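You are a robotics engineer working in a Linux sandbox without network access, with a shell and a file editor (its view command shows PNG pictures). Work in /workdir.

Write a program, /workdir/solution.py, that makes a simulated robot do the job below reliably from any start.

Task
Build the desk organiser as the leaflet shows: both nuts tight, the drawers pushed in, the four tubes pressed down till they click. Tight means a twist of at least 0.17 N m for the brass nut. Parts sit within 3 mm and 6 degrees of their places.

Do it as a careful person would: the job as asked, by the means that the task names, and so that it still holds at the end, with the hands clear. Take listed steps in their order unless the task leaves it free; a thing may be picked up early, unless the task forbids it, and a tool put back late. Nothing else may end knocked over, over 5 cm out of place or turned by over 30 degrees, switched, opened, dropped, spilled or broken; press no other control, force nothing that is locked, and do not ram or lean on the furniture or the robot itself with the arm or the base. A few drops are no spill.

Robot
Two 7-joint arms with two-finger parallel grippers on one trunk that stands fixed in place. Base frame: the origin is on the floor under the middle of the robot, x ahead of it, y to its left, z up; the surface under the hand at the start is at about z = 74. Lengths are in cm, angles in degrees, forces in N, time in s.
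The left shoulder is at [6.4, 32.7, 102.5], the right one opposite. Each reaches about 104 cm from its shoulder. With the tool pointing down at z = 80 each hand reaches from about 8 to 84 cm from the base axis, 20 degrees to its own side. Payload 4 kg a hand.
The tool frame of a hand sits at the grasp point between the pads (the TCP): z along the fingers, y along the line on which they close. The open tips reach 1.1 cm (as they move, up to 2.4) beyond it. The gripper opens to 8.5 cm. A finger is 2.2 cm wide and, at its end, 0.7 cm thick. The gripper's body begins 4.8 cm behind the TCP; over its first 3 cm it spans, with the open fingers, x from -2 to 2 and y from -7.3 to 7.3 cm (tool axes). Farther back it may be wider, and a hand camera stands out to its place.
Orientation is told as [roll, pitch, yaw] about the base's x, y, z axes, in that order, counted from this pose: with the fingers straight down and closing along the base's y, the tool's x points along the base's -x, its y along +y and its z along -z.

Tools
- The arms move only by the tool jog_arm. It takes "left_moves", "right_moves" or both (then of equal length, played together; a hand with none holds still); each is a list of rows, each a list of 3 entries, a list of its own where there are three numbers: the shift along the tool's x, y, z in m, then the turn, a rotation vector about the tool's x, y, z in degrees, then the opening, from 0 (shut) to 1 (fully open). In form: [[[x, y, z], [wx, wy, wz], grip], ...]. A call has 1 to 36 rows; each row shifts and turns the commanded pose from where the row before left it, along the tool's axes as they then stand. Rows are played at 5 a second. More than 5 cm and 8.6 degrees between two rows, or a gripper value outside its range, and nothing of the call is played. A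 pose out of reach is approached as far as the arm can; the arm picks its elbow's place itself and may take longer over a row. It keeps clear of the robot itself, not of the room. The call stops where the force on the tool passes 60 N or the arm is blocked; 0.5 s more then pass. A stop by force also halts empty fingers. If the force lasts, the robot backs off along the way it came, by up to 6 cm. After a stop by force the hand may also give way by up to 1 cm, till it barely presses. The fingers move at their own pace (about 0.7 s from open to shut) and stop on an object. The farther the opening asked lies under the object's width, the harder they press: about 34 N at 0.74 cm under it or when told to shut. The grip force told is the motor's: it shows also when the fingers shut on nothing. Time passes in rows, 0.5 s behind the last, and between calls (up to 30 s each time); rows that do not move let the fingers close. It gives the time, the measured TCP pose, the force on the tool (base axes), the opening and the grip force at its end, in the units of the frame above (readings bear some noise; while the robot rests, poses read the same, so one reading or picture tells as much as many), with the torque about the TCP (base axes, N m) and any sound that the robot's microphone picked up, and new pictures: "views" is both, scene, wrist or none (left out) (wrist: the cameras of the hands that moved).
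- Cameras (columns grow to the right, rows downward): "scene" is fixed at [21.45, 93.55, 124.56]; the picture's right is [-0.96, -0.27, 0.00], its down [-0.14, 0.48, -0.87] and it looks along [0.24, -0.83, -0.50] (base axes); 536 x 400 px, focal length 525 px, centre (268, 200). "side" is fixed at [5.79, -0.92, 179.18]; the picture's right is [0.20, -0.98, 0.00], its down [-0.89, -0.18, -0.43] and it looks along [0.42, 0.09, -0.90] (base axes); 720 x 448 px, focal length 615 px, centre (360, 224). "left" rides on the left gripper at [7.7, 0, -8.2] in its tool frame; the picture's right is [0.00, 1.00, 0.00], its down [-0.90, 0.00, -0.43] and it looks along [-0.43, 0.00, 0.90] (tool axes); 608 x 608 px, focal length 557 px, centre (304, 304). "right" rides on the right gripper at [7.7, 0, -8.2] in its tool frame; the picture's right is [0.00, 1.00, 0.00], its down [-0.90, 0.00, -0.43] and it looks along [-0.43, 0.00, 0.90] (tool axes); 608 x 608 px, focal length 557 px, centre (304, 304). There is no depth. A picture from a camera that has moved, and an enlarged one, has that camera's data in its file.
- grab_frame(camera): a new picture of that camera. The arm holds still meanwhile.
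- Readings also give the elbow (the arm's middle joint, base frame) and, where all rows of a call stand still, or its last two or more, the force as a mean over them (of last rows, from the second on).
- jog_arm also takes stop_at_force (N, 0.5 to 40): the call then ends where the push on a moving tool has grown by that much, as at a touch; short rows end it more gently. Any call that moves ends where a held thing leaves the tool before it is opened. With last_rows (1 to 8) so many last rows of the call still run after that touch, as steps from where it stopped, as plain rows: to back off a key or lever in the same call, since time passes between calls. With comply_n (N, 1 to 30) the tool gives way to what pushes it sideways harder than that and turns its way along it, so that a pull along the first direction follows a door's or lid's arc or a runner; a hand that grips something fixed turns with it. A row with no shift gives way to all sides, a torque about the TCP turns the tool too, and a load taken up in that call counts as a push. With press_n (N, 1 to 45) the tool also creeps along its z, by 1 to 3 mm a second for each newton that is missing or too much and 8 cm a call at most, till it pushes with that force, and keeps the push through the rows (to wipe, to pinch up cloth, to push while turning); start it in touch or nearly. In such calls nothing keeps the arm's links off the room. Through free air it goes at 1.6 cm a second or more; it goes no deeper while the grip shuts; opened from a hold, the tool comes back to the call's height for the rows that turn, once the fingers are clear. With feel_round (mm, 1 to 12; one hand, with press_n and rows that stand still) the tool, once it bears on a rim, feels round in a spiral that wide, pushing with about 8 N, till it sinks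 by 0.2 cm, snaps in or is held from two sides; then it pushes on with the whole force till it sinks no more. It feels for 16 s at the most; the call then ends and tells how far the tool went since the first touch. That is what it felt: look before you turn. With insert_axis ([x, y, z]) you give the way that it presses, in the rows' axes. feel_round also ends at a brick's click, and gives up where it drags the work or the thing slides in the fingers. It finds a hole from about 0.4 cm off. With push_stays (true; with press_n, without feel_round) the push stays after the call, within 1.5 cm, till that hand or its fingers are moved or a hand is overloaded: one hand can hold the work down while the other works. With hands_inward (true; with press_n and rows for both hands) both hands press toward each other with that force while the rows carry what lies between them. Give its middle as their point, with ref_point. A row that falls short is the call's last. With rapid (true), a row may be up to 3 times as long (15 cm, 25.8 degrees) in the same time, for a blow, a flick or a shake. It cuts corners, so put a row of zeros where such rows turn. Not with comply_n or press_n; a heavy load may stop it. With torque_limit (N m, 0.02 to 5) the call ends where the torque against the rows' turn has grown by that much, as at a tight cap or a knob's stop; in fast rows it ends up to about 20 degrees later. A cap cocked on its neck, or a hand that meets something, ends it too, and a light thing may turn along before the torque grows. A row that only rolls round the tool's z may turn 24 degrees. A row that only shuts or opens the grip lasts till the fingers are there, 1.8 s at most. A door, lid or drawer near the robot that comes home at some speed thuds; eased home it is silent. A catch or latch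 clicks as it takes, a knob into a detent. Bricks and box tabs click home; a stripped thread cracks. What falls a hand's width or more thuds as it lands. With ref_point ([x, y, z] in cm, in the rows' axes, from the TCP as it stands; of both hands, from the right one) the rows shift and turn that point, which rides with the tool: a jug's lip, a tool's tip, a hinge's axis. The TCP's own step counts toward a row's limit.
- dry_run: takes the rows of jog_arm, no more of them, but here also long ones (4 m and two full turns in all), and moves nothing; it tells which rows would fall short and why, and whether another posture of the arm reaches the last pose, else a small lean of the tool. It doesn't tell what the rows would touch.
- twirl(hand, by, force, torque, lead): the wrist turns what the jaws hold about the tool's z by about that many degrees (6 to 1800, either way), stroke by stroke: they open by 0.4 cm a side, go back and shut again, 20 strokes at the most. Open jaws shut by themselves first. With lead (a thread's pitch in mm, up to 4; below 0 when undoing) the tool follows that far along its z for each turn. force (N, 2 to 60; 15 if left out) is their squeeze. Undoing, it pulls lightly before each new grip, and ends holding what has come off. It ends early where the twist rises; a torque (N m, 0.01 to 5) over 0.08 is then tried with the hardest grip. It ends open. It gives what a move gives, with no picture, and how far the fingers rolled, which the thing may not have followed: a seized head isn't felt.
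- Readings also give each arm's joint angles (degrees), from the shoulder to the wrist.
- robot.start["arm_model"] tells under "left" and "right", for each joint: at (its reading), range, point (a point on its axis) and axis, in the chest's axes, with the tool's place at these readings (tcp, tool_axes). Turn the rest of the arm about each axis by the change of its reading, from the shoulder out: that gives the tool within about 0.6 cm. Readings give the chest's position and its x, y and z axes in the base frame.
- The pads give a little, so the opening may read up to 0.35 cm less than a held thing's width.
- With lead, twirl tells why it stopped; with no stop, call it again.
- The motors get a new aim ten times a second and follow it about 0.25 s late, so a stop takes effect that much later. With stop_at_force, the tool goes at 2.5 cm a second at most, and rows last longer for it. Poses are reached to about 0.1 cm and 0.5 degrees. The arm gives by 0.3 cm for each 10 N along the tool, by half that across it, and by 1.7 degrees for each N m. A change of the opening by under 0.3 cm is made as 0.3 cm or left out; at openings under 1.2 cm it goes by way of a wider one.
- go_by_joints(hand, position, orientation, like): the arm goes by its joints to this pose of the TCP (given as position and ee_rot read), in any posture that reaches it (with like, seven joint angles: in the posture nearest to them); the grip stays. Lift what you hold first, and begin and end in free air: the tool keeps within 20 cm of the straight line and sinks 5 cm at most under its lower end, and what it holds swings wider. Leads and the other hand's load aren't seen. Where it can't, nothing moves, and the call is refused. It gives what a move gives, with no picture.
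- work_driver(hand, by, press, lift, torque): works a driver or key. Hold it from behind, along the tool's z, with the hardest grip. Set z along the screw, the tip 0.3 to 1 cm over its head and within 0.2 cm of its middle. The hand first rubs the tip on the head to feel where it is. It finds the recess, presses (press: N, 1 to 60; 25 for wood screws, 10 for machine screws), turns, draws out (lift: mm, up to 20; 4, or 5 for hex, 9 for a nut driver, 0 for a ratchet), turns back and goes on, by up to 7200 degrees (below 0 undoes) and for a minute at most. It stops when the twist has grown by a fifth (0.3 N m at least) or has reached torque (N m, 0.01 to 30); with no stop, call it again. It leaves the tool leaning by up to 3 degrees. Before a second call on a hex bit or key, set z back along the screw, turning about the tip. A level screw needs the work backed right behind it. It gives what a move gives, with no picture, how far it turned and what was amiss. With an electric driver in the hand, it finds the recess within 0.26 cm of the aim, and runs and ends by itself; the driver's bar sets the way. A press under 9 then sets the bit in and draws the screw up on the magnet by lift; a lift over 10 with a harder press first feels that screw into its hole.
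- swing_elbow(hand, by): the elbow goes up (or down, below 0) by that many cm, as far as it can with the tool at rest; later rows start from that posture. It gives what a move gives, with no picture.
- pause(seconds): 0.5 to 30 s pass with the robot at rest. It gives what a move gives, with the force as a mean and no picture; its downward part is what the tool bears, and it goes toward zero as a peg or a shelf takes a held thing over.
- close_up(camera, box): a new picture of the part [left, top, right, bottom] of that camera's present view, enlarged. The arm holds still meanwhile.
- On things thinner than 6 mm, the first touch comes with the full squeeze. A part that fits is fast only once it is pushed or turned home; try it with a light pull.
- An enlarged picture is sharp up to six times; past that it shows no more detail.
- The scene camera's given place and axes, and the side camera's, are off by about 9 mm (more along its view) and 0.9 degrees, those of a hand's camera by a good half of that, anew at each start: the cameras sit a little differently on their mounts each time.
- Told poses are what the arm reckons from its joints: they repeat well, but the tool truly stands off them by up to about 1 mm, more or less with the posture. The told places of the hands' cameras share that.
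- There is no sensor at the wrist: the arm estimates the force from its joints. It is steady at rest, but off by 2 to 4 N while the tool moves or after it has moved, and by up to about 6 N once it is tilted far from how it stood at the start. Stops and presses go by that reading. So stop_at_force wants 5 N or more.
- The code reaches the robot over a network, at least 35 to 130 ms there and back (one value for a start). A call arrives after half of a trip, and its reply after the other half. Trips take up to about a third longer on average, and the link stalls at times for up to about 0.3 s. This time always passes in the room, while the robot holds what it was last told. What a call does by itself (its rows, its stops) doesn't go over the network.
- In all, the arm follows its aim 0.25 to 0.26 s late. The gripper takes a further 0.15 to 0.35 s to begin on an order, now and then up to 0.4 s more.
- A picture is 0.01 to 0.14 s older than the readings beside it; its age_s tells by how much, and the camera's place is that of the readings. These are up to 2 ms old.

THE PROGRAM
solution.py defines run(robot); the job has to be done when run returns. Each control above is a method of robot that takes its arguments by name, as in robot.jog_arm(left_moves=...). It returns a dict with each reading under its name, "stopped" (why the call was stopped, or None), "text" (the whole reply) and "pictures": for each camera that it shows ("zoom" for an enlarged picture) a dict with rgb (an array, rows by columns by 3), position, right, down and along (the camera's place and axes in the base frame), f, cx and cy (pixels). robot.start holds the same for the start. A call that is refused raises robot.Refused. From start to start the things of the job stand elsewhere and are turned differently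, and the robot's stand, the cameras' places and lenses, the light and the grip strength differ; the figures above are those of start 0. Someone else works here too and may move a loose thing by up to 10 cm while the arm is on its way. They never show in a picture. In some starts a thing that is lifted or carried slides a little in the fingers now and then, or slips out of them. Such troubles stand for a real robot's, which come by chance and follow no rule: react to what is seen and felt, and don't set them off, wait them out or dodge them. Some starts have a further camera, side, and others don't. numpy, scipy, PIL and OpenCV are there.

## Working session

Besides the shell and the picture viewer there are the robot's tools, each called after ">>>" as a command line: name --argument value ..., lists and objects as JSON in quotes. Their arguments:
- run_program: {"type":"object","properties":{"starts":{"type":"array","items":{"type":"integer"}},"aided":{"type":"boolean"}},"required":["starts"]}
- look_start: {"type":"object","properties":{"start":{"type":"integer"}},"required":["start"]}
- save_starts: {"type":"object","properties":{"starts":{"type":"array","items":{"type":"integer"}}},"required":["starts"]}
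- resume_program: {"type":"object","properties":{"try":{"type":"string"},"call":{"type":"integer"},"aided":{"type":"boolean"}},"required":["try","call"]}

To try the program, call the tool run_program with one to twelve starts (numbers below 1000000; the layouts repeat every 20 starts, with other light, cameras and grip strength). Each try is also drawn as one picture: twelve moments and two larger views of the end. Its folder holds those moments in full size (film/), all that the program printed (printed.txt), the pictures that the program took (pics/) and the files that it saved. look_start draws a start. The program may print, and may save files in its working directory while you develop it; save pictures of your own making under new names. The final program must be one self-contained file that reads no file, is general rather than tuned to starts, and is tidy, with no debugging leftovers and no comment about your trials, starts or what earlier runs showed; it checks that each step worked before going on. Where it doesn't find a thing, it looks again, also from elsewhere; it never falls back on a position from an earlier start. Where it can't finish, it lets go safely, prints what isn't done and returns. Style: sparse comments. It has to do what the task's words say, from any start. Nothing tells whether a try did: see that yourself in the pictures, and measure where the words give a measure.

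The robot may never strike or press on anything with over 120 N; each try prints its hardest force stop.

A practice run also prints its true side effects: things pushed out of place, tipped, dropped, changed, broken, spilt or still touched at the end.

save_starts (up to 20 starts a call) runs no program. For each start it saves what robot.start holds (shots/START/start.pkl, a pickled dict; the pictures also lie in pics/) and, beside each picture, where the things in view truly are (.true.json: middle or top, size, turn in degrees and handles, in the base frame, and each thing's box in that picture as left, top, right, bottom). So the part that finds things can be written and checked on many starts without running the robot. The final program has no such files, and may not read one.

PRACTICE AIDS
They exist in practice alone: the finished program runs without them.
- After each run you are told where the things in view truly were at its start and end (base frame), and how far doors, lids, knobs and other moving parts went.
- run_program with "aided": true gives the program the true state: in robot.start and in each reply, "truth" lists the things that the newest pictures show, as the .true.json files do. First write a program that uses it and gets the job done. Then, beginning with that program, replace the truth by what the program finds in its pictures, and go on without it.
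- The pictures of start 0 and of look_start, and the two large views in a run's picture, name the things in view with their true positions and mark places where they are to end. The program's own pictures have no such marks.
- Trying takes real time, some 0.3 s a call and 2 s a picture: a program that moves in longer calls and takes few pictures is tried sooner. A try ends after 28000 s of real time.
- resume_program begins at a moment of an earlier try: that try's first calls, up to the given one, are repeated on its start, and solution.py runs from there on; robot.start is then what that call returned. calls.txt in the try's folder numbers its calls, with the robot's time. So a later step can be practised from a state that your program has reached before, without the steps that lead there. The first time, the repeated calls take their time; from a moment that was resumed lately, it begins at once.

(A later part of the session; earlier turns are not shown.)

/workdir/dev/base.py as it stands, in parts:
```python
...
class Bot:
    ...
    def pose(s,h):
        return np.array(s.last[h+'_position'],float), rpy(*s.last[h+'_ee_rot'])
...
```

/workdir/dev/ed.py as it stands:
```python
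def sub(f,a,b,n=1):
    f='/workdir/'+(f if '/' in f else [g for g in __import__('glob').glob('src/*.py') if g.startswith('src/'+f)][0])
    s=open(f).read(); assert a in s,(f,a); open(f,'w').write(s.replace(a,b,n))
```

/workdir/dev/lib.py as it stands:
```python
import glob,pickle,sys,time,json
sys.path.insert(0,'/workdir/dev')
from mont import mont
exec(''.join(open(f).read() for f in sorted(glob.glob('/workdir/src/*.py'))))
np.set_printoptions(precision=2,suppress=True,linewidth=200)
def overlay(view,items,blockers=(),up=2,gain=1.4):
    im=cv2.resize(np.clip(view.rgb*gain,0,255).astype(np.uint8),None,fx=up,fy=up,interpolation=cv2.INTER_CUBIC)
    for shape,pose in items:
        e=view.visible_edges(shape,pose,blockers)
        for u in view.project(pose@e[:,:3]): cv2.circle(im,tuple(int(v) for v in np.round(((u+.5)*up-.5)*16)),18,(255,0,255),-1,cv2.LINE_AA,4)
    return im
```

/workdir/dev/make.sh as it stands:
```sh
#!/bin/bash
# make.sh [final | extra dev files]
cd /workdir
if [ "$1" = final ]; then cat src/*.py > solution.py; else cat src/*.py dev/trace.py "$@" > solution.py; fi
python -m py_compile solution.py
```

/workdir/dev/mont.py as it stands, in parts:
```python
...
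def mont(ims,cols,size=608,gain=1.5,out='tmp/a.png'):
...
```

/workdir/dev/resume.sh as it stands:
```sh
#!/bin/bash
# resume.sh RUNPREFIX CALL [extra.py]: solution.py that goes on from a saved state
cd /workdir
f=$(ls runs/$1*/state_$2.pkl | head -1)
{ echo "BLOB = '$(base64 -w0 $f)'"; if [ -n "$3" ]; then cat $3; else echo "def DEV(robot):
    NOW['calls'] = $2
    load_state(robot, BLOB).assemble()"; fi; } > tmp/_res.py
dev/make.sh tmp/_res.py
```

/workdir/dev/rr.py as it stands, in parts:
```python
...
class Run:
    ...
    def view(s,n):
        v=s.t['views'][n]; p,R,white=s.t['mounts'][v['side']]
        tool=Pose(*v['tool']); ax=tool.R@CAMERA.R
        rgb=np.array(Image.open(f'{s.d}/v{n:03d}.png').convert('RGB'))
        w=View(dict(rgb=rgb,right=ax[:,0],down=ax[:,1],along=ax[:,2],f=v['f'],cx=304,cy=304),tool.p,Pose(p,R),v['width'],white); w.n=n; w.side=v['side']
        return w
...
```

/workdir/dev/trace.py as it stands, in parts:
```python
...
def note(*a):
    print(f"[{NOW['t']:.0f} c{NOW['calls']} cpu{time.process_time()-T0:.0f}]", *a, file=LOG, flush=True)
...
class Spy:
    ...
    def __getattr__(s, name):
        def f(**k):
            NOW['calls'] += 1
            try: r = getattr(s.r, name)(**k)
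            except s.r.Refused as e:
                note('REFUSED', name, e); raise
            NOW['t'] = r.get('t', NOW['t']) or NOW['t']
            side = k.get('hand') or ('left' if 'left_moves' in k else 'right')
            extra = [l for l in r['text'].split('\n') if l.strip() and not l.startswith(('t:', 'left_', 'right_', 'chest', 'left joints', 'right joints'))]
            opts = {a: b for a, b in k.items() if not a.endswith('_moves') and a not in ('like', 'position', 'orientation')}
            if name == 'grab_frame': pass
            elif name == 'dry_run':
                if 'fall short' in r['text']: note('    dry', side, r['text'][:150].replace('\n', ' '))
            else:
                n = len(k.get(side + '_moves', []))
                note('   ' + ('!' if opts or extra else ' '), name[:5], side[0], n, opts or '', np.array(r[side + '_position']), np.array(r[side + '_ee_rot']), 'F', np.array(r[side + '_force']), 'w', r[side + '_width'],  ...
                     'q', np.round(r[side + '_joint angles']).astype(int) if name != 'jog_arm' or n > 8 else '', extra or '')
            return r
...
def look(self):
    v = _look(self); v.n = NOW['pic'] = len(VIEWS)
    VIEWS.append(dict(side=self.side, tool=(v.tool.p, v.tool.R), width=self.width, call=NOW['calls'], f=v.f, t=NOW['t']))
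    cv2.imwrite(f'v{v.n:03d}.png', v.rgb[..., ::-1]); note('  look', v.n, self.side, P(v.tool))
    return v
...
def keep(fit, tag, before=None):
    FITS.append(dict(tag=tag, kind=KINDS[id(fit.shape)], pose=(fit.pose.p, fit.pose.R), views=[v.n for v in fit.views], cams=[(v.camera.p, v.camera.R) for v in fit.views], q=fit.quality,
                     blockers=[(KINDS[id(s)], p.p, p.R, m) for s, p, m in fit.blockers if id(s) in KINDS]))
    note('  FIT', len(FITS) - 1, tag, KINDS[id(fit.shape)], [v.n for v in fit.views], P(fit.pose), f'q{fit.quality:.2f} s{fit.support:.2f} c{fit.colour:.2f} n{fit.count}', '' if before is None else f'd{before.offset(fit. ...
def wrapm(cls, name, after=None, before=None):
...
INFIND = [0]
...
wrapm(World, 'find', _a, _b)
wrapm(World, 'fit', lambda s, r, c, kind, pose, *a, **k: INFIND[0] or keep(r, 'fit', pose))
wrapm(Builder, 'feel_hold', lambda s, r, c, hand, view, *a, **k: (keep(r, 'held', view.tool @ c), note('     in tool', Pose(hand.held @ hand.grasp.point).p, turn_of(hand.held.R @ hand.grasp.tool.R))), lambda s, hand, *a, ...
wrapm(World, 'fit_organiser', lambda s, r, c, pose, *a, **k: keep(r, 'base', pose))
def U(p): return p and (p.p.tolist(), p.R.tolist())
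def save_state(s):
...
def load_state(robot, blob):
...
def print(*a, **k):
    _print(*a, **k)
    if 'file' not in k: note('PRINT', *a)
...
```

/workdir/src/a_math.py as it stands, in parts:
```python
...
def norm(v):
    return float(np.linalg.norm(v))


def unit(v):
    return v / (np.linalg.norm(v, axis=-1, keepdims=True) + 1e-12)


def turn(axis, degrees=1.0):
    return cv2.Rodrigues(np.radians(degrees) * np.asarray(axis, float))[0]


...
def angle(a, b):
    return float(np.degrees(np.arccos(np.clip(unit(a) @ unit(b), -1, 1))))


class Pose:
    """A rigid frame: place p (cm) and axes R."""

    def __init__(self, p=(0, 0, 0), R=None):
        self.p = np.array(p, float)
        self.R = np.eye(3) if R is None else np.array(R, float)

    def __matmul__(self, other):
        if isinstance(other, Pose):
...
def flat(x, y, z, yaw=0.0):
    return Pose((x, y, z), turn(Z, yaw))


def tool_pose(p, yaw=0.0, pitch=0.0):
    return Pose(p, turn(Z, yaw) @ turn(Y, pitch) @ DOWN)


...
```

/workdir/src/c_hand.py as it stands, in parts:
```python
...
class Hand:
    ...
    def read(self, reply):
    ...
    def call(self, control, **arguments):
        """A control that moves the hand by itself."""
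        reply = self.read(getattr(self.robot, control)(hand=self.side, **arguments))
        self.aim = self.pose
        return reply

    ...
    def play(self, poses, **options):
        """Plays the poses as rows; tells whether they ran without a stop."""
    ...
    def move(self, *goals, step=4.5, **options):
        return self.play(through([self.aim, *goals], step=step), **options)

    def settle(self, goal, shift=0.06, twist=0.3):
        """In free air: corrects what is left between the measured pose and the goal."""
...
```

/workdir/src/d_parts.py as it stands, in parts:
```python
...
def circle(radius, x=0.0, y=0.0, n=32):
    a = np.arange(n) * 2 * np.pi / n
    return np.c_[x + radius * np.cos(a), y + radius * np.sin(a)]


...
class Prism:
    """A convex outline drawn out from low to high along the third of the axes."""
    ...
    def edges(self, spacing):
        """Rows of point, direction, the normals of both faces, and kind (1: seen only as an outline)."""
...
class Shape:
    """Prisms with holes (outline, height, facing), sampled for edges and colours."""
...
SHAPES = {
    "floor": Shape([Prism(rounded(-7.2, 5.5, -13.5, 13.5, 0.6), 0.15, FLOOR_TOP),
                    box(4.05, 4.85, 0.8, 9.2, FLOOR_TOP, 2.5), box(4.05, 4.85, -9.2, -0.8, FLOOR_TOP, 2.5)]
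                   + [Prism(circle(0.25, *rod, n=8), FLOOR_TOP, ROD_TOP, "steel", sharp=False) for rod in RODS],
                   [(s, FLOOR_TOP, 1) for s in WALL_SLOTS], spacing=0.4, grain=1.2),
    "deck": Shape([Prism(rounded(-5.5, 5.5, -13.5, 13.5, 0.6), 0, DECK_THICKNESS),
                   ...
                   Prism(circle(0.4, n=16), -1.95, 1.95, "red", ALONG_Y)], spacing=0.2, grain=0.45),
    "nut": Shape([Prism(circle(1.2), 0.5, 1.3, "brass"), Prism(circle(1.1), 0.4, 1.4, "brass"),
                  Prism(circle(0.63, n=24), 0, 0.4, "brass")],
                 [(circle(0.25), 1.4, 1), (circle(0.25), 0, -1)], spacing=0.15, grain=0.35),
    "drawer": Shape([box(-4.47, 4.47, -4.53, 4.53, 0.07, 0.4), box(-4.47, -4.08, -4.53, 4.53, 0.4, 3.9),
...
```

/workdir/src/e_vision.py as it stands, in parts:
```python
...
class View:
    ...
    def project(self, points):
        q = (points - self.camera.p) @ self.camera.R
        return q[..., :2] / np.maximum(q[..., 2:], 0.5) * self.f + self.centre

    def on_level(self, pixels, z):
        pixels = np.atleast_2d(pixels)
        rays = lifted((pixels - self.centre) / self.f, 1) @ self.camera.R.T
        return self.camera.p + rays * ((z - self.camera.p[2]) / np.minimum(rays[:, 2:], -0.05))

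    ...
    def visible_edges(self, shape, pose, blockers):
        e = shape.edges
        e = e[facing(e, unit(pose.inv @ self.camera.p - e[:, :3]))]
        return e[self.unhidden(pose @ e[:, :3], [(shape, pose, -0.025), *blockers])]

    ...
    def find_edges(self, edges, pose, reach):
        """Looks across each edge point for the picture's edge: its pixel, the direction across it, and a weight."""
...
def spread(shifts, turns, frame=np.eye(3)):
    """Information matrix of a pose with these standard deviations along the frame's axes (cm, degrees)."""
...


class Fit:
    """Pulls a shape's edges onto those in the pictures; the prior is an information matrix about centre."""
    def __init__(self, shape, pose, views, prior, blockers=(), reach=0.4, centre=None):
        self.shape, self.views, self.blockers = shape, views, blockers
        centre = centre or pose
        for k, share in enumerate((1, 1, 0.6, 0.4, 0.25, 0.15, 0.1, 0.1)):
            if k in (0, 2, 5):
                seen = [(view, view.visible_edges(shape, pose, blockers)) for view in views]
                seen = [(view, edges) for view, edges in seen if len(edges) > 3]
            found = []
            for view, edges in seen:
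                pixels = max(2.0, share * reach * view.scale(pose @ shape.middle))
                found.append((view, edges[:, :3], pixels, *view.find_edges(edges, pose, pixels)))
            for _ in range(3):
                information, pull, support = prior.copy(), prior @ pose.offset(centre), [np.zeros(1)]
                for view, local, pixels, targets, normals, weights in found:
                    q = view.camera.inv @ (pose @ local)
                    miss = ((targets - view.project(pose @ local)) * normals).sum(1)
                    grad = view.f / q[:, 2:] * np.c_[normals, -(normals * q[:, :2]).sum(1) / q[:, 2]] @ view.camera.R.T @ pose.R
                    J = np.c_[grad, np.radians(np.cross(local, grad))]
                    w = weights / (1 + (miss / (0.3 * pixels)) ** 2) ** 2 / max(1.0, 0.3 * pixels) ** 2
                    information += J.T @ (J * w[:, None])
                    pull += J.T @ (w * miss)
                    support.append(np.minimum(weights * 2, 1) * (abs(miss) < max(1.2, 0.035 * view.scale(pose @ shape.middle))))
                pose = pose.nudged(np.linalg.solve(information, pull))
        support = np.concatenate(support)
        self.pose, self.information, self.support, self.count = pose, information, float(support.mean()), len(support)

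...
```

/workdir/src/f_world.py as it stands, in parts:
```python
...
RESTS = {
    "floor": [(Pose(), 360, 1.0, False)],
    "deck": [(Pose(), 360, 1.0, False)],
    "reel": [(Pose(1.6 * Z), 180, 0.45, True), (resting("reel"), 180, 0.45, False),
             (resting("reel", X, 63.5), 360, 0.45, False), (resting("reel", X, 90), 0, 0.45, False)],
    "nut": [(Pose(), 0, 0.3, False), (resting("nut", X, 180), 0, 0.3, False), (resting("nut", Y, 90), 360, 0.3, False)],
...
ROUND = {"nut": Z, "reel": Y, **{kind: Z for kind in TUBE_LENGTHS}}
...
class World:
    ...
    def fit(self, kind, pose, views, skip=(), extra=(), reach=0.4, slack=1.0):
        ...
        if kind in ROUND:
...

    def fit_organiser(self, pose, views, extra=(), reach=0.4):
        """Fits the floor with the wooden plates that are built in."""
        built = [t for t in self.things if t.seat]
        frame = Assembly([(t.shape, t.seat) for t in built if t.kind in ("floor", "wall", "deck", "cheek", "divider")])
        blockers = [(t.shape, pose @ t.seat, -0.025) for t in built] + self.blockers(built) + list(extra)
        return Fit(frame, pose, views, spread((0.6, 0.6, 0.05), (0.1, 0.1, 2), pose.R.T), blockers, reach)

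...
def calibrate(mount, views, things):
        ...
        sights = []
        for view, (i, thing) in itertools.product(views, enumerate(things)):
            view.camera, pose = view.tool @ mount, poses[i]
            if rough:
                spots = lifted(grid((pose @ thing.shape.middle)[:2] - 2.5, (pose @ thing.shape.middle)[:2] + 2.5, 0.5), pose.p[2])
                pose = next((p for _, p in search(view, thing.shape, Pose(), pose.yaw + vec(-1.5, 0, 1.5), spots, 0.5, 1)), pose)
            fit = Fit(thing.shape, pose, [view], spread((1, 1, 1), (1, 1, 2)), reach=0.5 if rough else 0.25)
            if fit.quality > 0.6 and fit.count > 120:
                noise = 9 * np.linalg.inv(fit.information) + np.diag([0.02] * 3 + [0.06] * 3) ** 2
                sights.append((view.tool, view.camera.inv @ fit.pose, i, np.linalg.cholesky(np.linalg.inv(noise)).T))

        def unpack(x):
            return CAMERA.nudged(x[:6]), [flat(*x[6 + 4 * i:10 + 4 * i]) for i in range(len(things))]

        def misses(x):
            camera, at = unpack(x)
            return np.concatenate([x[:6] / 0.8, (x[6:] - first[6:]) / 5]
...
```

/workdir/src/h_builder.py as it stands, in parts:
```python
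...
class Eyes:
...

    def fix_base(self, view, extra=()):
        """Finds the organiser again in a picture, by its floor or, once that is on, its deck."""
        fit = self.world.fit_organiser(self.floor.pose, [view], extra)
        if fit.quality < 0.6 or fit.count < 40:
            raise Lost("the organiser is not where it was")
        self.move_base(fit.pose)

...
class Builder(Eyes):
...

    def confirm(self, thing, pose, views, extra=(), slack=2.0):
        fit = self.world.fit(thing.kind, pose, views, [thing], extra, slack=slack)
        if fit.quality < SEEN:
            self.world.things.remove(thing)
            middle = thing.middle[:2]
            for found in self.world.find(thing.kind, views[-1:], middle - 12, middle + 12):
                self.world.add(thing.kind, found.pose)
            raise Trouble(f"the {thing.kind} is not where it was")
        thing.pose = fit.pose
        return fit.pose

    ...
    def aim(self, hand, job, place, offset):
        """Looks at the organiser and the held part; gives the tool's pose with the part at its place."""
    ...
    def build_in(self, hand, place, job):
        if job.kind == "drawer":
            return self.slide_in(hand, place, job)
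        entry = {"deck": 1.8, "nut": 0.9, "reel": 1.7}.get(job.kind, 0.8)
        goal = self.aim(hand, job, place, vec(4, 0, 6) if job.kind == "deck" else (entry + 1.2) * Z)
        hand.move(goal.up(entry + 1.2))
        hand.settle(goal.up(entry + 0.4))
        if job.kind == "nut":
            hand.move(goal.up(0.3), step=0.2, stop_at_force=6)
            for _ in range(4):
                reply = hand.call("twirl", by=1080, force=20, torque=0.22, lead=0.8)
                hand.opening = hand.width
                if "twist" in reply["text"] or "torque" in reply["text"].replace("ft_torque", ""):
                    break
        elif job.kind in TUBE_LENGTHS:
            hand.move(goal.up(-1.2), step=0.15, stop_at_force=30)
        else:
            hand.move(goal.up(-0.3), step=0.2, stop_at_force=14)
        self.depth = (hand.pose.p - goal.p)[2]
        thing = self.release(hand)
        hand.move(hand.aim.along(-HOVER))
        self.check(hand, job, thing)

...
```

View /workdir/tmp/a.png

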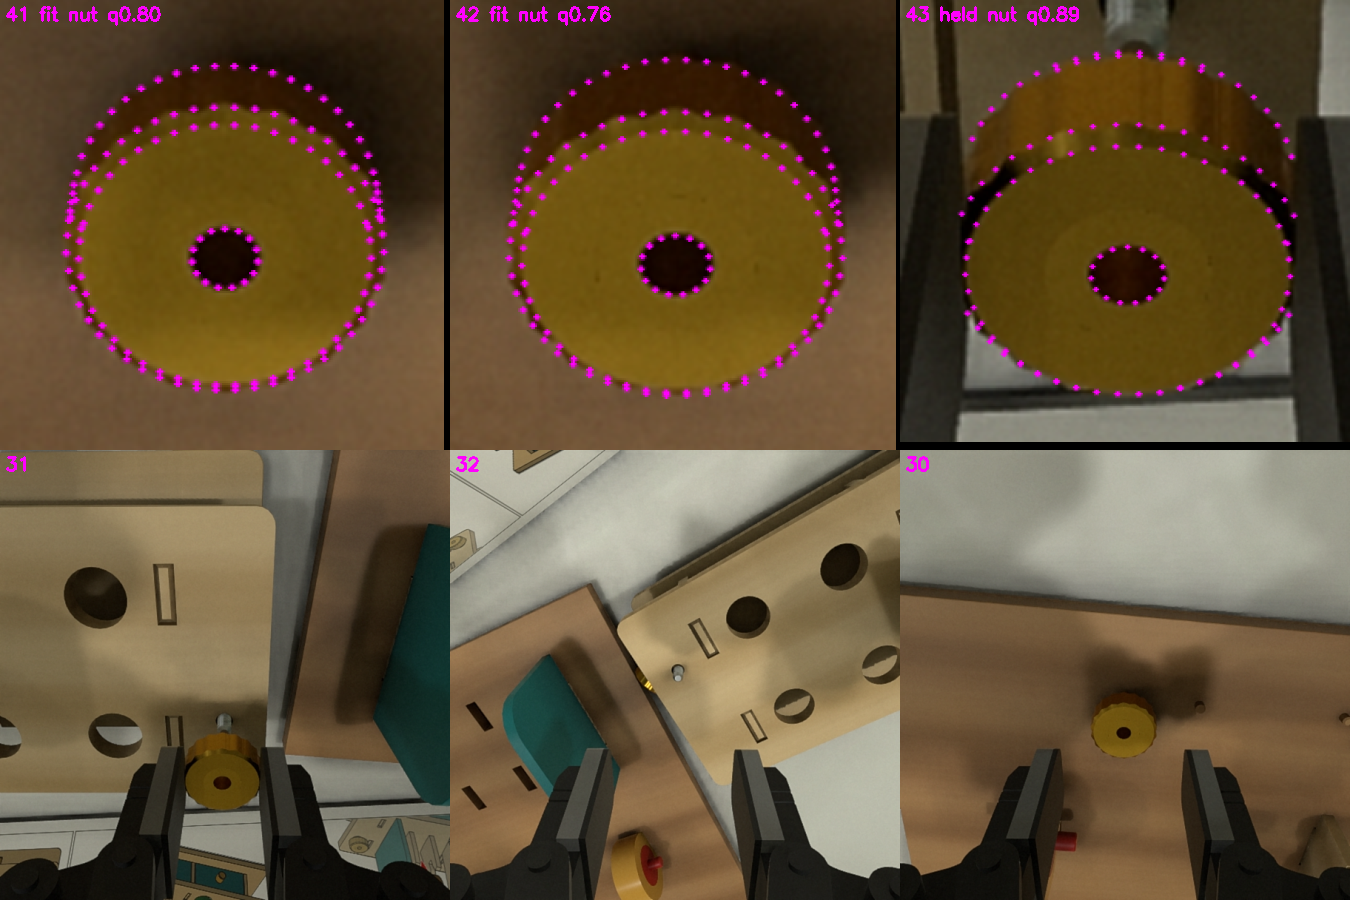

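```bash
cd /workdir && cat > tmp/x.py <<'EOF'
exec(open('dev/rr.py').read())
R=Run('007')
ims=[]
for n,c in ((29,(39.2,38.5)),(30,(39.2,38.5)),(33,(40.85,50.72)),(34,(40.85,50.72))):
    v=R.view(n)
    z=75.27
    g=np.stack(np.meshgrid(np.arange(-1.6,1.6,.005),np.arange(-1.6,1.6,.005)),-1)
    pts=np.concatenate([g+c,np.full(g.shape[:2]+(1,),z+1.4)],-1)
    u=np.float32(v.project(pts)); im=cv2.remap(v.rgb,u[...,0],u[...,1],cv2.INTER_CUBIC)
    im=np.clip(im*1.6,0,255).astype(np.uint8)
    for r in (0.28,1.15):
        sh=Shape([Prism(circle(r,n=48),1.39,1.4,'brass')],spacing=0.05); sh.edges=sh.edges[sh.edges[:,2]>1.395]
        best=None
        for rr in np.arange(r-.06,r+.061,.01):
            s2=Shape([Prism(circle(rr,n=48),1.39,1.4,'brass')],spacing=0.05); s2.edges=s2.edges[s2.edges[:,2]>1.399]
            f=Fit(s2,flat(*c,z),[v],spread((1,1,.001),(.001,.001,.001)),reach=0.15)
            e=v.visible_edges(s2,f.pose,[]); t,nn,w=v.find_edges(e,f.pose,2.5)
            q=v.on_level(t,z+1.4)[:,:2]-f.pose.p[:2]; rad=np.linalg.norm(q,axis=1)
            if best is None or f.support>best[0]: best=(f.support,rr,np.median(rad),np.std(rad),f.pose.p)
        print(n,best)
    cc=((best[4][:2]-c+1.6)/.005)
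    for r in (1.15,1.25): cv2.circle(im,tuple(int(a) for a in cc),int(r/.005),(255,0,255),1)
    ims.append((str(n),im))
mont(ims,4,350,1.0)
EOF
python tmp/x.py
```

```text
29 (0.9722222222222222, np.float64(0.2800000000000001), np.float64(0.26739691562004314), np.float64(0.004322113276077395), array([39.2 , 38.49, 75.27]))
29 (0.9216277881538215, np.float64(1.16), np.float64(1.1521756178964833), np.float64(0.030497019652619906), array([39.2 , 38.48, 75.27]))
30 (0.9722222222222222, np.float64(0.2800000000000001), np.float64(0.27062827768605674), np.float64(0.0019177702596592054), array([39.25, 38.49, 75.27]))
30 (0.9659863945578231, np.float64(1.17), np.float64(1.1671523958049883), np.float64(0.018438994387963033), array([39.27, 38.49, 75.27]))
33 (0.9722222222222222, np.float64(0.2800000000000001), np.float64(0.26606091318125297), np.float64(0.00342228999217314), array([40.89, 50.69, 75.27]))
33 (0.8588091019971841, np.float64(1.17), np.float64(1.169249395976331), np.float64(0.030737257218065143), array([40.9 , 50.7 , 75.27]))
34 (0.9722222222222222, np.float64(0.2800000000000001), np.float64(0.2694732467869004), np.float64(0.0028915647514316987), array([40.89, 50.67, 75.27]))
34 (0.8729589599229041, np.float64(1.17), np.float64(1.1638446753632226), np.float64(0.023959478603299632), array([40.91, 50.67, 75.27]))
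```

View /workdir/tmp/a.png

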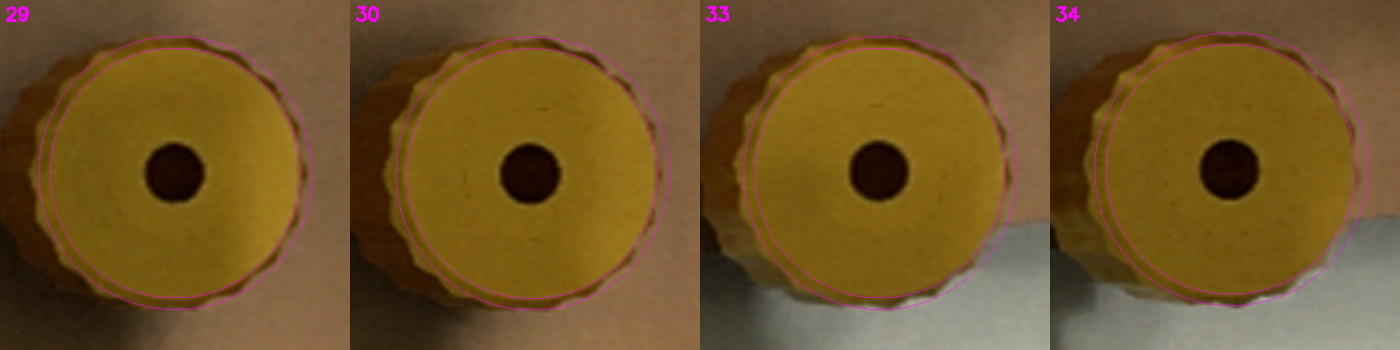

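```bash
cd /workdir && python - <<'EOF'
exec(open('dev/ed.py').read())
sub('d','''Prism(circle(1.2), 0.5, 1.3, "brass"), Prism(circle(1.1), 0.4, 1.4, "brass"),''','''Prism(circle(1.24), 0.5, 1.31, "brass"), Prism(circle(1.16), 0.4, 1.4, "brass"),''')
sub('d','''[(circle(0.25), 1.4, 1), (circle(0.25), 0, -1)]''','''[(circle(0.27), 1.4, 1), (circle(0.27), 0, -1)]''')
sub('e','''/ max(1.0, 0.3 * pixels) ** 2
''','''/ max(1.0, 0.3 * pixels) ** 2 / max(1.0, len(miss) / 40)
''')
sub('f','''noise = 9 * np.linalg.inv''','''noise = np.linalg.inv''')
sub('f','''    def fit_organiser(''','''    def settled(self, kind, pose, skip=()):
        """The nearest pose in which the thing rests squarely on what is under it."""
        shape = SHAPES[kind]
        if kind in ROUND:
            axis = pose.R @ ROUND[kind]
            up = np.sign(axis[2]) * axis if abs(axis[2]) > 0.7 else unit(Z - axis[2] * axis)
        else:
            up = max(np.vstack([pose.R.T, -pose.R.T]), key=lambda a: a[2])
        R = aligning(up, Z) @ pose.R
        p = pose @ shape.middle - R @ shape.middle
        heights = [-(shape.corners @ R[2]).min()] + [r.p[2] for r, *_, slotted in RESTS[kind] if slotted]
        level = self.level((pose @ shape.middle)[None, :2], skip)[0]
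        return Pose((*p[:2], min(level + np.array(heights), key=lambda z: abs(z - p[2]))), R)

    def refit(self, kind, pose, views, skip=(), extra=()):
        """Fits a loose thing anew; it counts as resting squarely unless the pictures tell against that."""
        free = self.fit(kind, pose, views, skip, extra, slack=3)
        square = self.fit(kind, self.settled(kind, free.pose, skip), views, skip, extra, 0.25, 0.15)
        return square if square.support > free.support - 0.08 else free

    def fit_organiser(''')
sub('a','''class Pose:''','''def aligning(a, b):
    """The least turn that takes direction a to direction b."""
    return turn(unit(np.cross(a, b)), angle(a, b))


class Pose:''')
sub('h','''        fit = self.world.fit(thing.kind, pose, views, [thing], extra, slack=slack)
''','''        fit = self.world.refit(thing.kind, pose, views, [thing], extra)
''')
sub('h','''extra=(), slack=2.0):''','''extra=()):''')
sub('h','''            hand.move(goal.up(0.3), step=0.2, stop_at_force=6)
            for _ in range(4):
                reply = hand.call("twirl", by=1080, force=20, torque=0.22, lead=0.8)
                hand.opening = hand.width
                if "twist" in reply["text"] or "torque" in reply["text"].replace("ft_torque", ""):
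                    break
''','''            hand.move(goal, step=0.2, stop_at_force=6)
            hand.play([hand.aim] * 6, press_n=6, feel_round=3)
            hand.play([hand.aim @ Pose(R=turn(Z, a)) for a in range(10, 121, 10)], press_n=4)
            hand.move(hand.aim.up(0.1))
            for _ in range(4):
                reply = hand.call("twirl", by=1800, force=20, torque=0.22, lead=0.8)
                hand.opening = hand.width
                if "stopped:" in reply["text"]:
                    break
''')
sub('dev/trace.py','''wrapm(World, 'fit', lambda s, r, c, kind, pose, *a, **k: INFIND[0] or keep(r, 'fit', pose))''','''wrapm(World, 'fit', lambda s, r, c, kind, pose, *a, **k: INFIND[0] or keep(r, 'fit', pose))
def _a2(s, r, c, kind, pose, *a, **k):
    INFIND[0] -= 1; INFIND[0] or keep(r, 'refit', pose)
wrapm(World, 'refit', _a2, _b)''')
sub('dev/trace.py','''            opts = {a: b''','''            extra = [l.replace("the force on the tool changed by as much as was asked; the commanded pose now lies on the row's line, as far along as the tool got", 'FORCE') for l in extra]
            opts = {a: b''')
sub('dev/trace.py','''('like', 'position', 'orientation')''','''('like', 'position', 'orientation', 'hand')''')
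EOF
cat > dev/lg.sh <<'EOF'
#!/bin/bash
# lg.sh RUN [from-regex] [to-regex]: brief log
f=$(ls -d /workdir/runs/$1* | tail -1)/log.txt
awk -v a="${2:-.}" -v b="${3:-NEVERMATCH}" '!p&&$0~a{p=1;print;next} p&&$0~b{exit} p' $f | sed -E 's/ cpu[0-9]+//; s/ +/ /g; s/\[ /[/g; s/ \]/]/g; s/ q $//; s/ q +$//; s/stop_at_force/saf/; s/jog_a //' | if [ -z "$ALL" ]; then grep -vE '^\[[0-9]+ c[0-9]+\] ([lr] [0-9]+ |look )'; else cat; fi | cut -c1-${W:-330}
EOF
chmod +x dev/lg.sh; dev/resume.sh 007 138
```

```text
(no output)
```

>>> resume_program --try "runs/007_start0" --call 138

```text
start 0: the program ran to its end; ended at 496 s after 216 calls; force stops 0; side effects: none; picture: runs/008_start0/film.png
truly, at the start (base frame, cm): organiser floor middle [55.6, 11.0, 77.6], turned -90.0 degrees; handled deck middle [40.0, 11.0, 77.9], turned -90.0 degrees; side wall middle [58.4, 46.8, 77.4], turned -95.0 degrees; side wall middle [57.9, 42.3, 77.4], turned -95.0 degrees; side wall middle [57.5, 37.8, 77.4], turned -95.0 degrees; little drawer middle [43.4, -11.0, 77.2], turned -88.0 degrees; little drawer middle [37.8, -25.2, 77.2], turned -9.0 degrees; forked cheek middle [46.9, 47.8, 77.1], turned -95.0 degrees; forked cheek middle [46.5, 43.4, 77.1], turned -95.0 degrees; tape reel middle [44.7, 34.5, 76.9], turned -95.0 degrees; note divider middle [56.9, 31.3, 78.6], turned -95.0 degrees; brass nut middle [40.9, 50.7, 76.0], turned -67.0 degrees; brass nut middle [39.2, 38.5, 76.0], turned -10.0 degrees; pencil tube middle [58.5, -19.3, 79.4], turned 92.0 degrees; pencil tube middle [58.0, -8.1, 79.4], turned 92.0 degrees; pencil tube middle [53.6, -33.9, 75.5], turned 149.0 degrees
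truly, at the end (base frame, cm): organiser floor middle [56.3, 9.7, 77.6], turned -94.0 degrees; handled deck middle [57.1, 9.6, 83.4], turned -94.0 degrees; side wall middle [57.9, 19.6, 77.4], turned -94.0 degrees; side wall middle [57.1, 9.6, 77.4], turned -94.0 degrees; side wall middle [56.4, -0.3, 77.4], turned -94.0 degrees; little drawer middle [43.4, -11.0, 77.2], turned -88.0 degrees; little drawer middle [37.8, -25.2, 77.2], turned -9.0 degrees; forked cheek middle [46.9, 47.8, 77.1], turned -95.0 degrees; forked cheek middle [46.5, 43.3, 77.1], turned -95.0 degrees; tape reel middle [44.6, 34.5, 76.9], turned -95.0 degrees; note divider middle [56.9, 31.3, 78.6], turned -96.0 degrees; brass nut middle [39.0, 10.9, 74.7], turned -60.0 degrees; brass nut middle [60.0, 21.3, 81.6], turned -39.0 degrees; pencil tube middle [58.5, -19.3, 79.4], turned 92.0 degrees; pencil tube middle [58.0, -8.1, 79.4], turned 92.0 degrees; pencil tube middle [53.6, -33.9, 75.5], turned 149.0 degrees
left nut: the organiser is not where it was
left nut: no way to hold the left nut was found
left nut: no way to hold the left nut was found
left nut: no way to hold the left nut was found
 "solution.py", line 1435, in assemble
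    self.install(job)
    ~~~~~~~~~~~~^^^^^
  File "solution.py", line 1727, in f
    r = g(self, *a, **k)
  File "solution.py", line 1449, in install
    raise Trouble(f"the {job.name} could not be fitted")
<run_path>.Trouble: the left nut could not be fitted
```

```bash
cd /workdir && ALL=1 dev/lg.sh 008 . PRINT; dev/lg.sh 008 PRINT | head -40
```

```text
[0 c138] === JOB left nut
[0 c138] PICK nut left tool [39.1 38.48 78.09] yaw -0 tilt 0 pt [0. 0. 0.9] w 2.45 cost 0.21
[242 c139] l 1 [56.57 11.1 92.98] [-0.1 0. -0.2] F [1.4 -1.3 -2.2] w 3.82 0.1
[246 c141] l 12 [39.08 38.48 84.72] [0.4 -0.2 -0.3] F [0.7 -1.1 -1.] w 3.82 0.1 q [-51 36 -59 122 44 46 144] 
[246 c142] look 0 left [39.08 38.48 84.72] y179.7 t179.5
[246 c142] FIT 0 refit nut [0] [39.18 38.49 75.29] y-0.0 t0.0 q0.83 s0.90 c0.85 n151 d[0.07 0. 0.03 -0.25 0.18 0.]
[247 c143] l 1 [39.23 38.53 81.19] [0.4 -0.1 -0.3] F [0.1 1.6 -1.1] w 3.82 0.0
[247 c144] look 1 left [39.23 38.53 81.19] y179.7 t179.6
[247 c144] FIT 1 refit nut [0, 1] [39.19 38.49 75.3] y0.0 t0.0 q0.81 s0.88 c0.84 n311 d[0.01 -0.01 0. -0. 0. 0.]
[248 c145] l 1 [39.21 38.57 80.72] [0.4 -0.1 -0.2] F [-0.2 0.2 -1.1] w 3.82 0.1
[250 c146] ! l 6 {'saf': 8} [39.2 38.54 78.2] [0.4 -0.2 -0.3] F [0.3 -1.1 -1.1] w 3.82 0.0
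[251 c147] l 1 [39.17 38.53 78.17] [0.4 -0.1 -0.3] F [0.2 -1.4 -1.] w 2.48 34.0
[252 c148] l 3 [39.29 38.52 79.73] [0.4 -0.2 -0.3] F [1.3 -0.6 -2.3] w 2.48 33.5
[252 c148] PLACE left tool [58.54 22.89 83.2] yaw -0 tilt 0 pt [0. 0. 0.9] w 2.45 cost 0.00
[256 c150] l 12 [58.53 22.9 85.43] [0.1 0. -0.3] F [0.9 -1.1 -0.9] w 2.48 33.9 q [-16 52 -51 82 42 66 138] 
[256 c151] look 2 left [58.53 22.9 85.43] y179.7 t179.9
[256 c151] FIT 2 held nut [2] [58.54 22.87 82.57] y-0.3 t0.3 q0.87 s0.89 c0.93 n133 d[-0.01 -0.03 0.01 0.07 0.21 -0.]
[256 c151] in tool [-0.01 -0.03 1.96] [-0.07 0.31 0.]
[256 c151] FIT 3 base organiser [2] [56.47 10.99 73.99] y-0.2 t0.2 q0.88 s0.89 c0.96 n199 d[0.01 -0.01 0. 0. 0.01 0.01]
[257 c152] l 1 [58.52 22.91 85.44] [0.2 0. -0.3] F [0.9 -1.1 -1.] w 2.48 33.6
[258 c153] l 3 [58.54 22.91 84.51] [0. -0.5 -0.2] F [1. -0.2 -1.4] w 2.48 33.7
[259 c154] l 3 [58.52 22.9 84.49] [-0.1 0. -0.3] F [1.2 0.8 -0.6] w 2.48 34.0
[261 c155] ! l 7 {'saf': 6} [58.53 22.92 83.71] [-0.2 0. -0.3] F [0.9 0.4 -0.2] w 2.48 33.9 q ['stopped in row 7 (left hand): FORCE']
[268 c156] ! l 6 {'press_n': 6, 'feel_round': 3} [58.43 22.92 83.67] [0. -0.5 -0.1] F [-3.2 1.4 -0.2] w 2.48 33.7 q ['the left tool went since the first touch: [-0.12, 0.01, -0.02]', 'stopped in row 6 (left hand): it sank and bears again, or is held from two sides; the commanded pose is now the measured one']
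[270 c157] ! l 12 {'press_n': 4} [58.51 22.9 83.74] [0.6 -0.2 -57.6] F [0.6 -1. -6.2] w 2.41 33.7 q [-23 79 -94 84 80 95 176] ['left hand out of reach, approached as far as the arm can: row 6 (row 6: joint 7 at its end (1 is at the shoulder); short by 0.0 cm and 2.0 degrees)']
[271 c158] l 1 [58.58 22.98 83.96] [0.9 -0.1 -57.6] F [0.7 1.1 -6.7] w 2.41 33.8
[289 c159] ! twirl l 0 {'by': 1800, 'force': 20, 'torque': 0.22, 'lead': 0.8} [58.57 23.25 83.7] [-0.1 1. 122.5] F [0. -0.2 -1.1] w 0.0 27.3 q [-24 67 -77 84 66 80 2] ['fingers rolled: 0.0', 'strokes: 0', 'stopped: the grip shut on nothing']
[290 c160] l 1 [58.57 23.25 83.7] [-0.1 1. 122.5] F [0.2 -0.4 -1.2] w 3.82 0.0
[291 c161] l 2 [58.5 23.26 90.26] [-0.2 1. 122.5] F [1.4 2.9 -0.6] w 3.82 0.1
[291 c162] look 3 left [58.5 23.26 90.26] y-57.5 t179.1
[291 c162] FIT 4 base organiser [3] [56.55 10.98 73.99] y-0.5 t0.2 q0.08 s0.09 c0.76 n275 d[0.08 -0.01 -0. -0. -0. -0.22]
[291 c162] PRINT left nut: the organiser is not where it was
[291 c162] PICK nut left tool [40.82 50.76 78.06] yaw 0 tilt 0 pt [0. 0. 0.9] w 2.45 cost 0.26
[298 c165] FIT 5 refit nut [4] [40.87 50.67 75.29] y180.0 t0.0 q0.86 s0.89 c0.89 n150 d[-0.05 0.07 0.06 -0.25 -0.03 -0.]
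[299 c167] FIT 6 refit nut [4, 5] [40.87 50.68 75.3] y180.0 t0.0 q0.86 s0.87 c0.90 n309 d[0. -0.01 0. 0. -0. -0.]
[302 c169] ! l 6 {'saf': 8} [40.85 50.64 78.11] [-0.2 -0.2 0.] F [0. -0.7 -1.6] w 3.82 0.1
[304 c171] SETDOWN left tool [38.99 10.92 76.82] yaw -0 tilt 0 pt [0. 0. 0.9] w 2.45 cost 0.00
[308 c174] FIT 7 held nut [6] [38.91 10.81 76.08] y-180.0 t0.4 q0.87 s0.90 c0.95 n131 d[0. 0.02 0.01 0.19 -0.38 0.]
[308 c174] in tool [-0.01 -0.02 1.89] [0.19 0.38 -0.]
[310 c176] ! l 3 {'saf': 6} [38.95 10.89 76.81] [0. 0. 0.] F [1.4 0. -0.7] w 2.48 33.6
[312 c178] PICK nut left tool [38.98 10.88 76.84] yaw 0 tilt 0 pt [0. 0. 0.9] w 2.45 cost 0.00
[315 c181] FIT 8 refit nut [7] [38.96 10.82 73.99] y-0.0 t0.0 q0.83 s0.85 c0.94 n151 d[0. -0.05 -0.02 0.19 -0.38 -0.]
[316 c183] FIT 9 refit nut [7, 8] [38.96 10.82 74.] y-0.0 t0.0 q0.85 s0.86 c0.96 n311 d[0.01 0. 0. 0. -0. -0.01]
[319 c185] ! l 6 {'saf': 8} [38.85 10.75 76.89] [0. 0. 0.1] F [0.9 0.5 -1.] w 3.74 0.1
[322 c187] SETDOWN left tool [38.99 10.92 76.82] yaw -0 tilt 0 pt [0. 0. 0.9] w 2.45 cost 0.00
[324 c190] FIT 10 held nut [9] [38.93 10.85 76.] y0.1 t0.4 q0.90 s0.93 c0.95 n131 d[-0.01 -0.02 0.01 -0.17 0.35 -0.]
[324 c190] in tool [0. -0.02 1.99] [0.17 0.45 0.]
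[326 c192] ! l 3 {'saf': 6} [38.94 10.9 76.96] [0. 0. 0.1] F [1.2 -0.6 0.2] w 2.48 33.9
[329 c194] PICK nut left tool [38.95 10.89 76.89] yaw 0 tilt 0 pt [0. 0. 0.9] w 2.45 cost 0.00
[332 c197] FIT 11 refit nut [10] [38.96 10.87 73.99] y0.1 t0.0 q0.84 s0.86 c0.94 n151 d[0.04 -0.02 -0.07 0.17 -0.45 -0.]
[333 c199] FIT 12 refit nut [10, 11] [38.96 10.86 73.99] y0.1 t0.0 q0.84 s0.85 c0.95 n311 d[-0. -0. -0. -0. 0.01 -0.]
[336 c201] ! l 6 {'saf': 8} [38.9 10.82 76.89] [0. -0.1 0.2] F [1.8 0.5 -0.2] w 3.74 0.0
[338 c203] SETDOWN left tool [38.99 10.92 76.82] yaw -0 tilt 0 pt [0. 0. 0.9] w 2.45 cost 0.00
[341 c206] FIT 13 held nut [12] [39. 10.88 76.06] y0.1 t0.4 q0.87 s0.90 c0.96 n131 d[0.01 -0.02 0.01 -0.16 0.3 -0.]
[341 c206] in tool [-0.09 -0.02 1.98] [0.16 0.4 0.]
[343 c208] ! l 3 {'saf': 6} [38.93 10.91 76.9] [0. -0.1 0.2] F [-0.2 0.1 -0.6] w 2.45 34.1
[345 c210] PICK nut left tool [39.03 10.9 76.84] yaw 0 tilt 0 pt [0. 0. 0.9] w 2.45 cost 0.00
[349 c213] FIT 14 refit nut [13] [38.99 10.9 73.99] y0.2 t0.0 q0.84 s0.86 c0.94 n151 d[-0.03 0.01 -0.02 0.16 -0.3 -0.]
[350 c215] FIT 15 refit nut [13, 14] [38.99 10.89 74.] y0.2 t0.0 q0.80 s0.81 c0.95 n311 d[-0. -0.01 0. -0. 0. -0.]
[353 c217] ! l 6 {'saf': 8} [38.98 10.82 76.9] [0.1 0.3 0.1] F [2.2 0.7 0.2] w 3.74 0.0
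[355 c219] SETDOWN left tool [38.99 10.92 76.82] yaw -0 tilt 0 pt [0. 0. 0.9] w 2.45 cost 0.00
[358 c222] FIT 16 held nut [15] [38.95 10.84 76.04] y0.2 t0.5 q0.90 s0.93 c0.95 n132 d[-0.03 -0.02 -0. -0.09 0.54 -0.]
[358 c222] in tool [-0.01 -0.02 1.98] [0.09 0.55 0.]
[360 c224] ! l 3 {'saf': 6} [38.99 10.88 77.01] [0.1 0. 0.2] F [-0.4 1.1 -1.5] w 2.45 33.7
[362 c226] PRINT left nut: no way to hold the left nut was found
[362 c226] PICK nut left tool [39.02 10.86 76.96] yaw 0 tilt 1 pt [0. 0. 0.9] w 2.45 cost 0.00
[365 c229] FIT 17 refit nut [16] [39.01 10.85 73.99] y0.2 t0.0 q0.85 s0.87 c0.94 n151 d[0.01 -0.01 -0.14 -0.01 -0.55 -0.]
[366 c231] FIT 18 refit nut [16, 17] [39.01 10.85 74.] y0.2 t0.0 q0.84 s0.85 c0.96 n311 d[0. 0. 0. 0. 0. -0.]
[369 c233] ! l 6 {'saf': 8} [39.01 10.79 76.95] [0.1 0. 0.3] F [2.2 -0.1 -1.1] w 3.71 0.0
[371 c235] SETDOWN left tool [38.99 10.92 76.82] yaw -0 tilt 0 pt [0. 0. 0.9] w 2.45 cost 0.00
[374 c238] FIT 19 held nut [18] [38.92 10.89 75.97] y-0.2 t0.4 q0.91 s0.93 c0.95 n132 d[-0.01 -0.02 0. -0.16 0.44 -0.]
```

```bash
cd /workdir && cat > tmp/e1.py <<'EOF'
def DEV(robot):
    s = load_state(robot, BLOB); h = s.left
    h.aim, h.opening = h.pose, 0
    def T(r): note('torque', r['left_ft_torque'], 'q', h.q, 'elbow', r['left_elbow'])
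    goal = tool_pose((58.52, 22.91, 83.2), 170)
    h.move(tool_pose(h.aim.p, 85), tool_pose(h.aim.p, 170)); T(h.reply)
    h.settle(goal.up(1.3))
    h.move(goal, step=0.2, stop_at_force=6); T(h.reply)
    for by in (120, 360, 720, 1800, 1800):
        r = h.call("twirl", by=by, force=20, torque=0.22, lead=0.8); T(r)
        v = h.look()
        if 'stopped:' in r['text']: break
    h.opening = 3.8
    h.move(h.aim.up(6)); h.look()
EOF
dev/resume.sh 007 138 tmp/e1.py; sed -n 11,16p runs/008_start0/calls.txt; wc -l runs/008_start0/calls.txt
```

```text
11 24.3 s grab_frame
12 26.6 s dry_run
13 28.8 s jog_arm
14 28.9 s grab_frame
15 29.1 s dry_run
16 37.0 s jog_arm
354 runs/008_start0/calls.txt
```

>>> resume_program --try "runs/008_start0" --call 151

```text
start 0: the program ran to its end; ended at 494 s after 17 calls; force stops 0; side effects: none; picture: runs/009_start0/film.png
truly, at the start (base frame, cm): organiser floor middle [55.6, 11.0, 77.6], turned -90.0 degrees; handled deck middle [40.0, 11.0, 77.9], turned -90.0 degrees; side wall middle [58.4, 46.8, 77.4], turned -95.0 degrees; side wall middle [57.9, 42.3, 77.4], turned -95.0 degrees; side wall middle [57.5, 37.8, 77.4], turned -95.0 degrees; little drawer middle [43.4, -11.0, 77.2], turned -88.0 degrees; little drawer middle [37.8, -25.2, 77.2], turned -9.0 degrees; forked cheek middle [46.9, 47.8, 77.1], turned -95.0 degrees; forked cheek middle [46.5, 43.4, 77.1], turned -95.0 degrees; tape reel middle [44.7, 34.5, 76.9], turned -95.0 degrees; note divider middle [56.9, 31.3, 78.6], turned -95.0 degrees; brass nut middle [40.9, 50.7, 76.0], turned -67.0 degrees; brass nut middle [39.2, 38.5, 76.0], turned -10.0 degrees; pencil tube middle [58.5, -19.3, 79.4], turned 92.0 degrees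; pencil tube middle [58.0, -8.1, 79.4], turned 92.0 degrees; pencil tube middle [53.6, -33.9, 75.5], turned 149.0 degrees
truly, at the end (base frame, cm): organiser floor middle [55.6, 11.1, 77.6], turned -90.0 degrees; handled deck middle [56.5, 11.5, 84.5], turned -90.0 degrees; side wall middle [56.4, 21.1, 77.4], turned -90.0 degrees; side wall middle [56.5, 11.1, 77.4], turned -90.0 degrees; side wall middle [56.5, 1.1, 77.4], turned -90.0 degrees; little drawer middle [43.4, -11.0, 77.2], turned -88.0 degrees; little drawer middle [37.8, -25.2, 77.2], turned -9.0 degrees; forked cheek middle [46.9, 47.8, 77.1], turned -95.0 degrees; forked cheek middle [46.5, 43.3, 77.1], turned -95.0 degrees; tape reel middle [44.6, 34.5, 76.9], turned -95.0 degrees; note divider middle [56.9, 31.3, 78.6], turned -96.0 degrees; brass nut middle [40.9, 50.7, 76.0], turned -67.0 degrees; brass nut middle [58.4, 23.0, 81.0], turned 62.0 degrees; pencil tube middle [58.5, -19.3, 79.4], turned 92.0 degrees; pencil tube middle [58.0, -8.1, 79.4], turned 92.0 degrees; pencil tube middle [53.6, -33.9, 75.5], turned 149.0 degrees
```

```bash
cd /workdir && ALL=1 dev/lg.sh 009
```

```text
[261 c1] l 22 [58.57 22.92 85.48] [-0.1 0. 169.7] F [1.4 0.2 -1.7] w 2.48 33.8 q [5 42 -9 83 8 56 -6] 
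[261 c1] torque [-0.32, 0.27, -0.02] q [5.4 41.6 -9.3 83.2 7.6 55.8 -6.4] elbow [33.8, 30.91, 134.0]
[262 c2] l 3 [58.45 22.9 84.42] [-0.1 -0.1 170.1] F [0.3 1.7 -0.9] w 2.48 34.1
[263 c3] l 3 [58.62 22.9 84.52] [0.2 0.1 170.1] F [0.2 -0.4 -0.8] w 2.48 33.8
[264 c4] l 3 [58.47 22.87 84.49] [-0.3 -0.1 170.] F [1. -1.7 -1.8] w 2.48 34.1
[266 c5] ! l 7 {'saf': 6} [58.49 22.86 83.73] [-0.3 -0.1 170.] F [0.3 -0.2 -1.8] w 2.48 34.1 q ['stopped in row 7 (left hand): FORCE']
[266 c5] torque [0.0, 0.04, 0.21] q [5.8 42.9 -8.8 84.3 7.8 53.5 -7.] elbow [34.49, 30.7, 133.41]
[275 c6] ! twirl l 0 {'by': 120, 'force': 20, 'torque': 0.22, 'lead': 0.8} [58.48 22.87 83.7] [0. 0. 50.1] F [1.2 -0.6 0.6] w 3.74 0.1 q [-9 48 -36 84 31 58 96] ['fingers rolled: 120.0', 'strokes: 2']
[275 c6] torque [0.04, 0.11, 0.17] q [-9. 48. -35.8 83.7 30.7 58.2 95.8] elbow [36.5, 38.49, 130.91]
[275 c7] look 0 left [58.48 22.87 83.7] y-130.0 t180.0
[307 c8] ! twirl l 0 {'by': 360, 'force': 20, 'torque': 0.22, 'lead': 0.8} [58.49 22.85 83.63] [0.5 0.1 49.8] F [-1.6 0.5 -0.9] w 3.74 0.0 q [-8 48 -34 83 29 58 97] ['fingers rolled: 360.0', 'strokes: 3']
[307 c8] torque [-0.12, -0.23, -0.13] q [-7.7 47.8 -33.8 83.2 29. 58.4 97.3] elbow [36.6, 37.8, 131.01]
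[307 c9] look 1 left [58.49 22.85 83.63] y-130.2 t179.5
[366 c10] ! twirl l 0 {'by': 720, 'force': 20, 'torque': 0.22, 'lead': 0.8} [58.54 22.9 83.58] [0.8 -0.1 49.3] F [0.7 0.9 -1.4] w 3.74 0.1 q [-7 47 -32 83 28 58 99] ['fingers rolled: 720.0', 'strokes: 5']
[366 c10] torque [-0.2, 0.2, 0.03] q [-6.6 47.4 -31.9 83. 27.8 58.2 98.7] elbow [36.5, 37.11, 131.2]
[366 c11] look 2 left [58.54 22.9 83.58] y-130.7 t179.1
[427 c12] ! twirl l 0 {'by': 1800, 'force': 20, 'torque': 0.22, 'lead': 0.8} [58.42 22.9 83.35] [0.6 0.6 -31.1] F [0.1 0.2 -0.2] w 3.71 0.0 q [-15 53 -50 83 44 64 168] ['fingers rolled: 800.0', 'strokes: 5']
[427 c12] torque [-0.07, -0.04, -0.04] q [-14.7 53.4 -49.8 83.4 43.8 64.2 167.6] elbow [38.21, 42.19, 127.9]
[427 c13] look 3 left [58.42 22.9 83.35] y148.9 t179.2
[493 c14] ! twirl l 0 {'by': 1800, 'force': 20, 'torque': 0.22, 'lead': 0.8} [58.41 22.88 83.27] [0. -1.6 106.8] F [0.1 -0.8 -1.8] w 3.67 0.0 q [2 44 -16 84 16 55 50] ['fingers rolled: 631.0', 'strokes: 6', 'stopped: the twist at the wrist rose to the torque asked for']
[493 c14] torque [0.02, -0.05, 0.06] q [2.4 44.5 -16.1 83.7 15.5 54.8 50.] elbow [35.3, 32.28, 132.59]
[493 c15] look 4 left [58.41 22.88 83.27] y-73.2 t178.3
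[494 c16] l 2 [58.39 22.89 89.28] [-0.1 -1.5 106.8] F [-0.7 0.3 -0.1] w 3.67 0.1
[494 c17] look 5 left [58.39 22.89 89.28] y-73.2 t178.4
[494 c17] END
```

```bash
cd /workdir && ls runs/009_start0/film && cat > tmp/x.py <<'EOF'
exec(open('dev/rr.py').read())
R=Run('009')
fs=sorted(glob.glob('runs/009_start0/film/*.png'))
mont([(str(n),R.view(n).rgb*1.3) for n in (3,4,5)]+[(f[-12:],np.array(Image.open(f).convert('RGB'))) for f in fs[-3:]],3,480,1.0)
EOF
python tmp/x.py
```

```text
00_240s.png
01_256s.png
02_256s.png
03_275s.png
04_307s.png
05_307s.png
06_366s.png
07_366s.png
08_427s.png
09_493s.png
10_493s.png
11_494s.png
```

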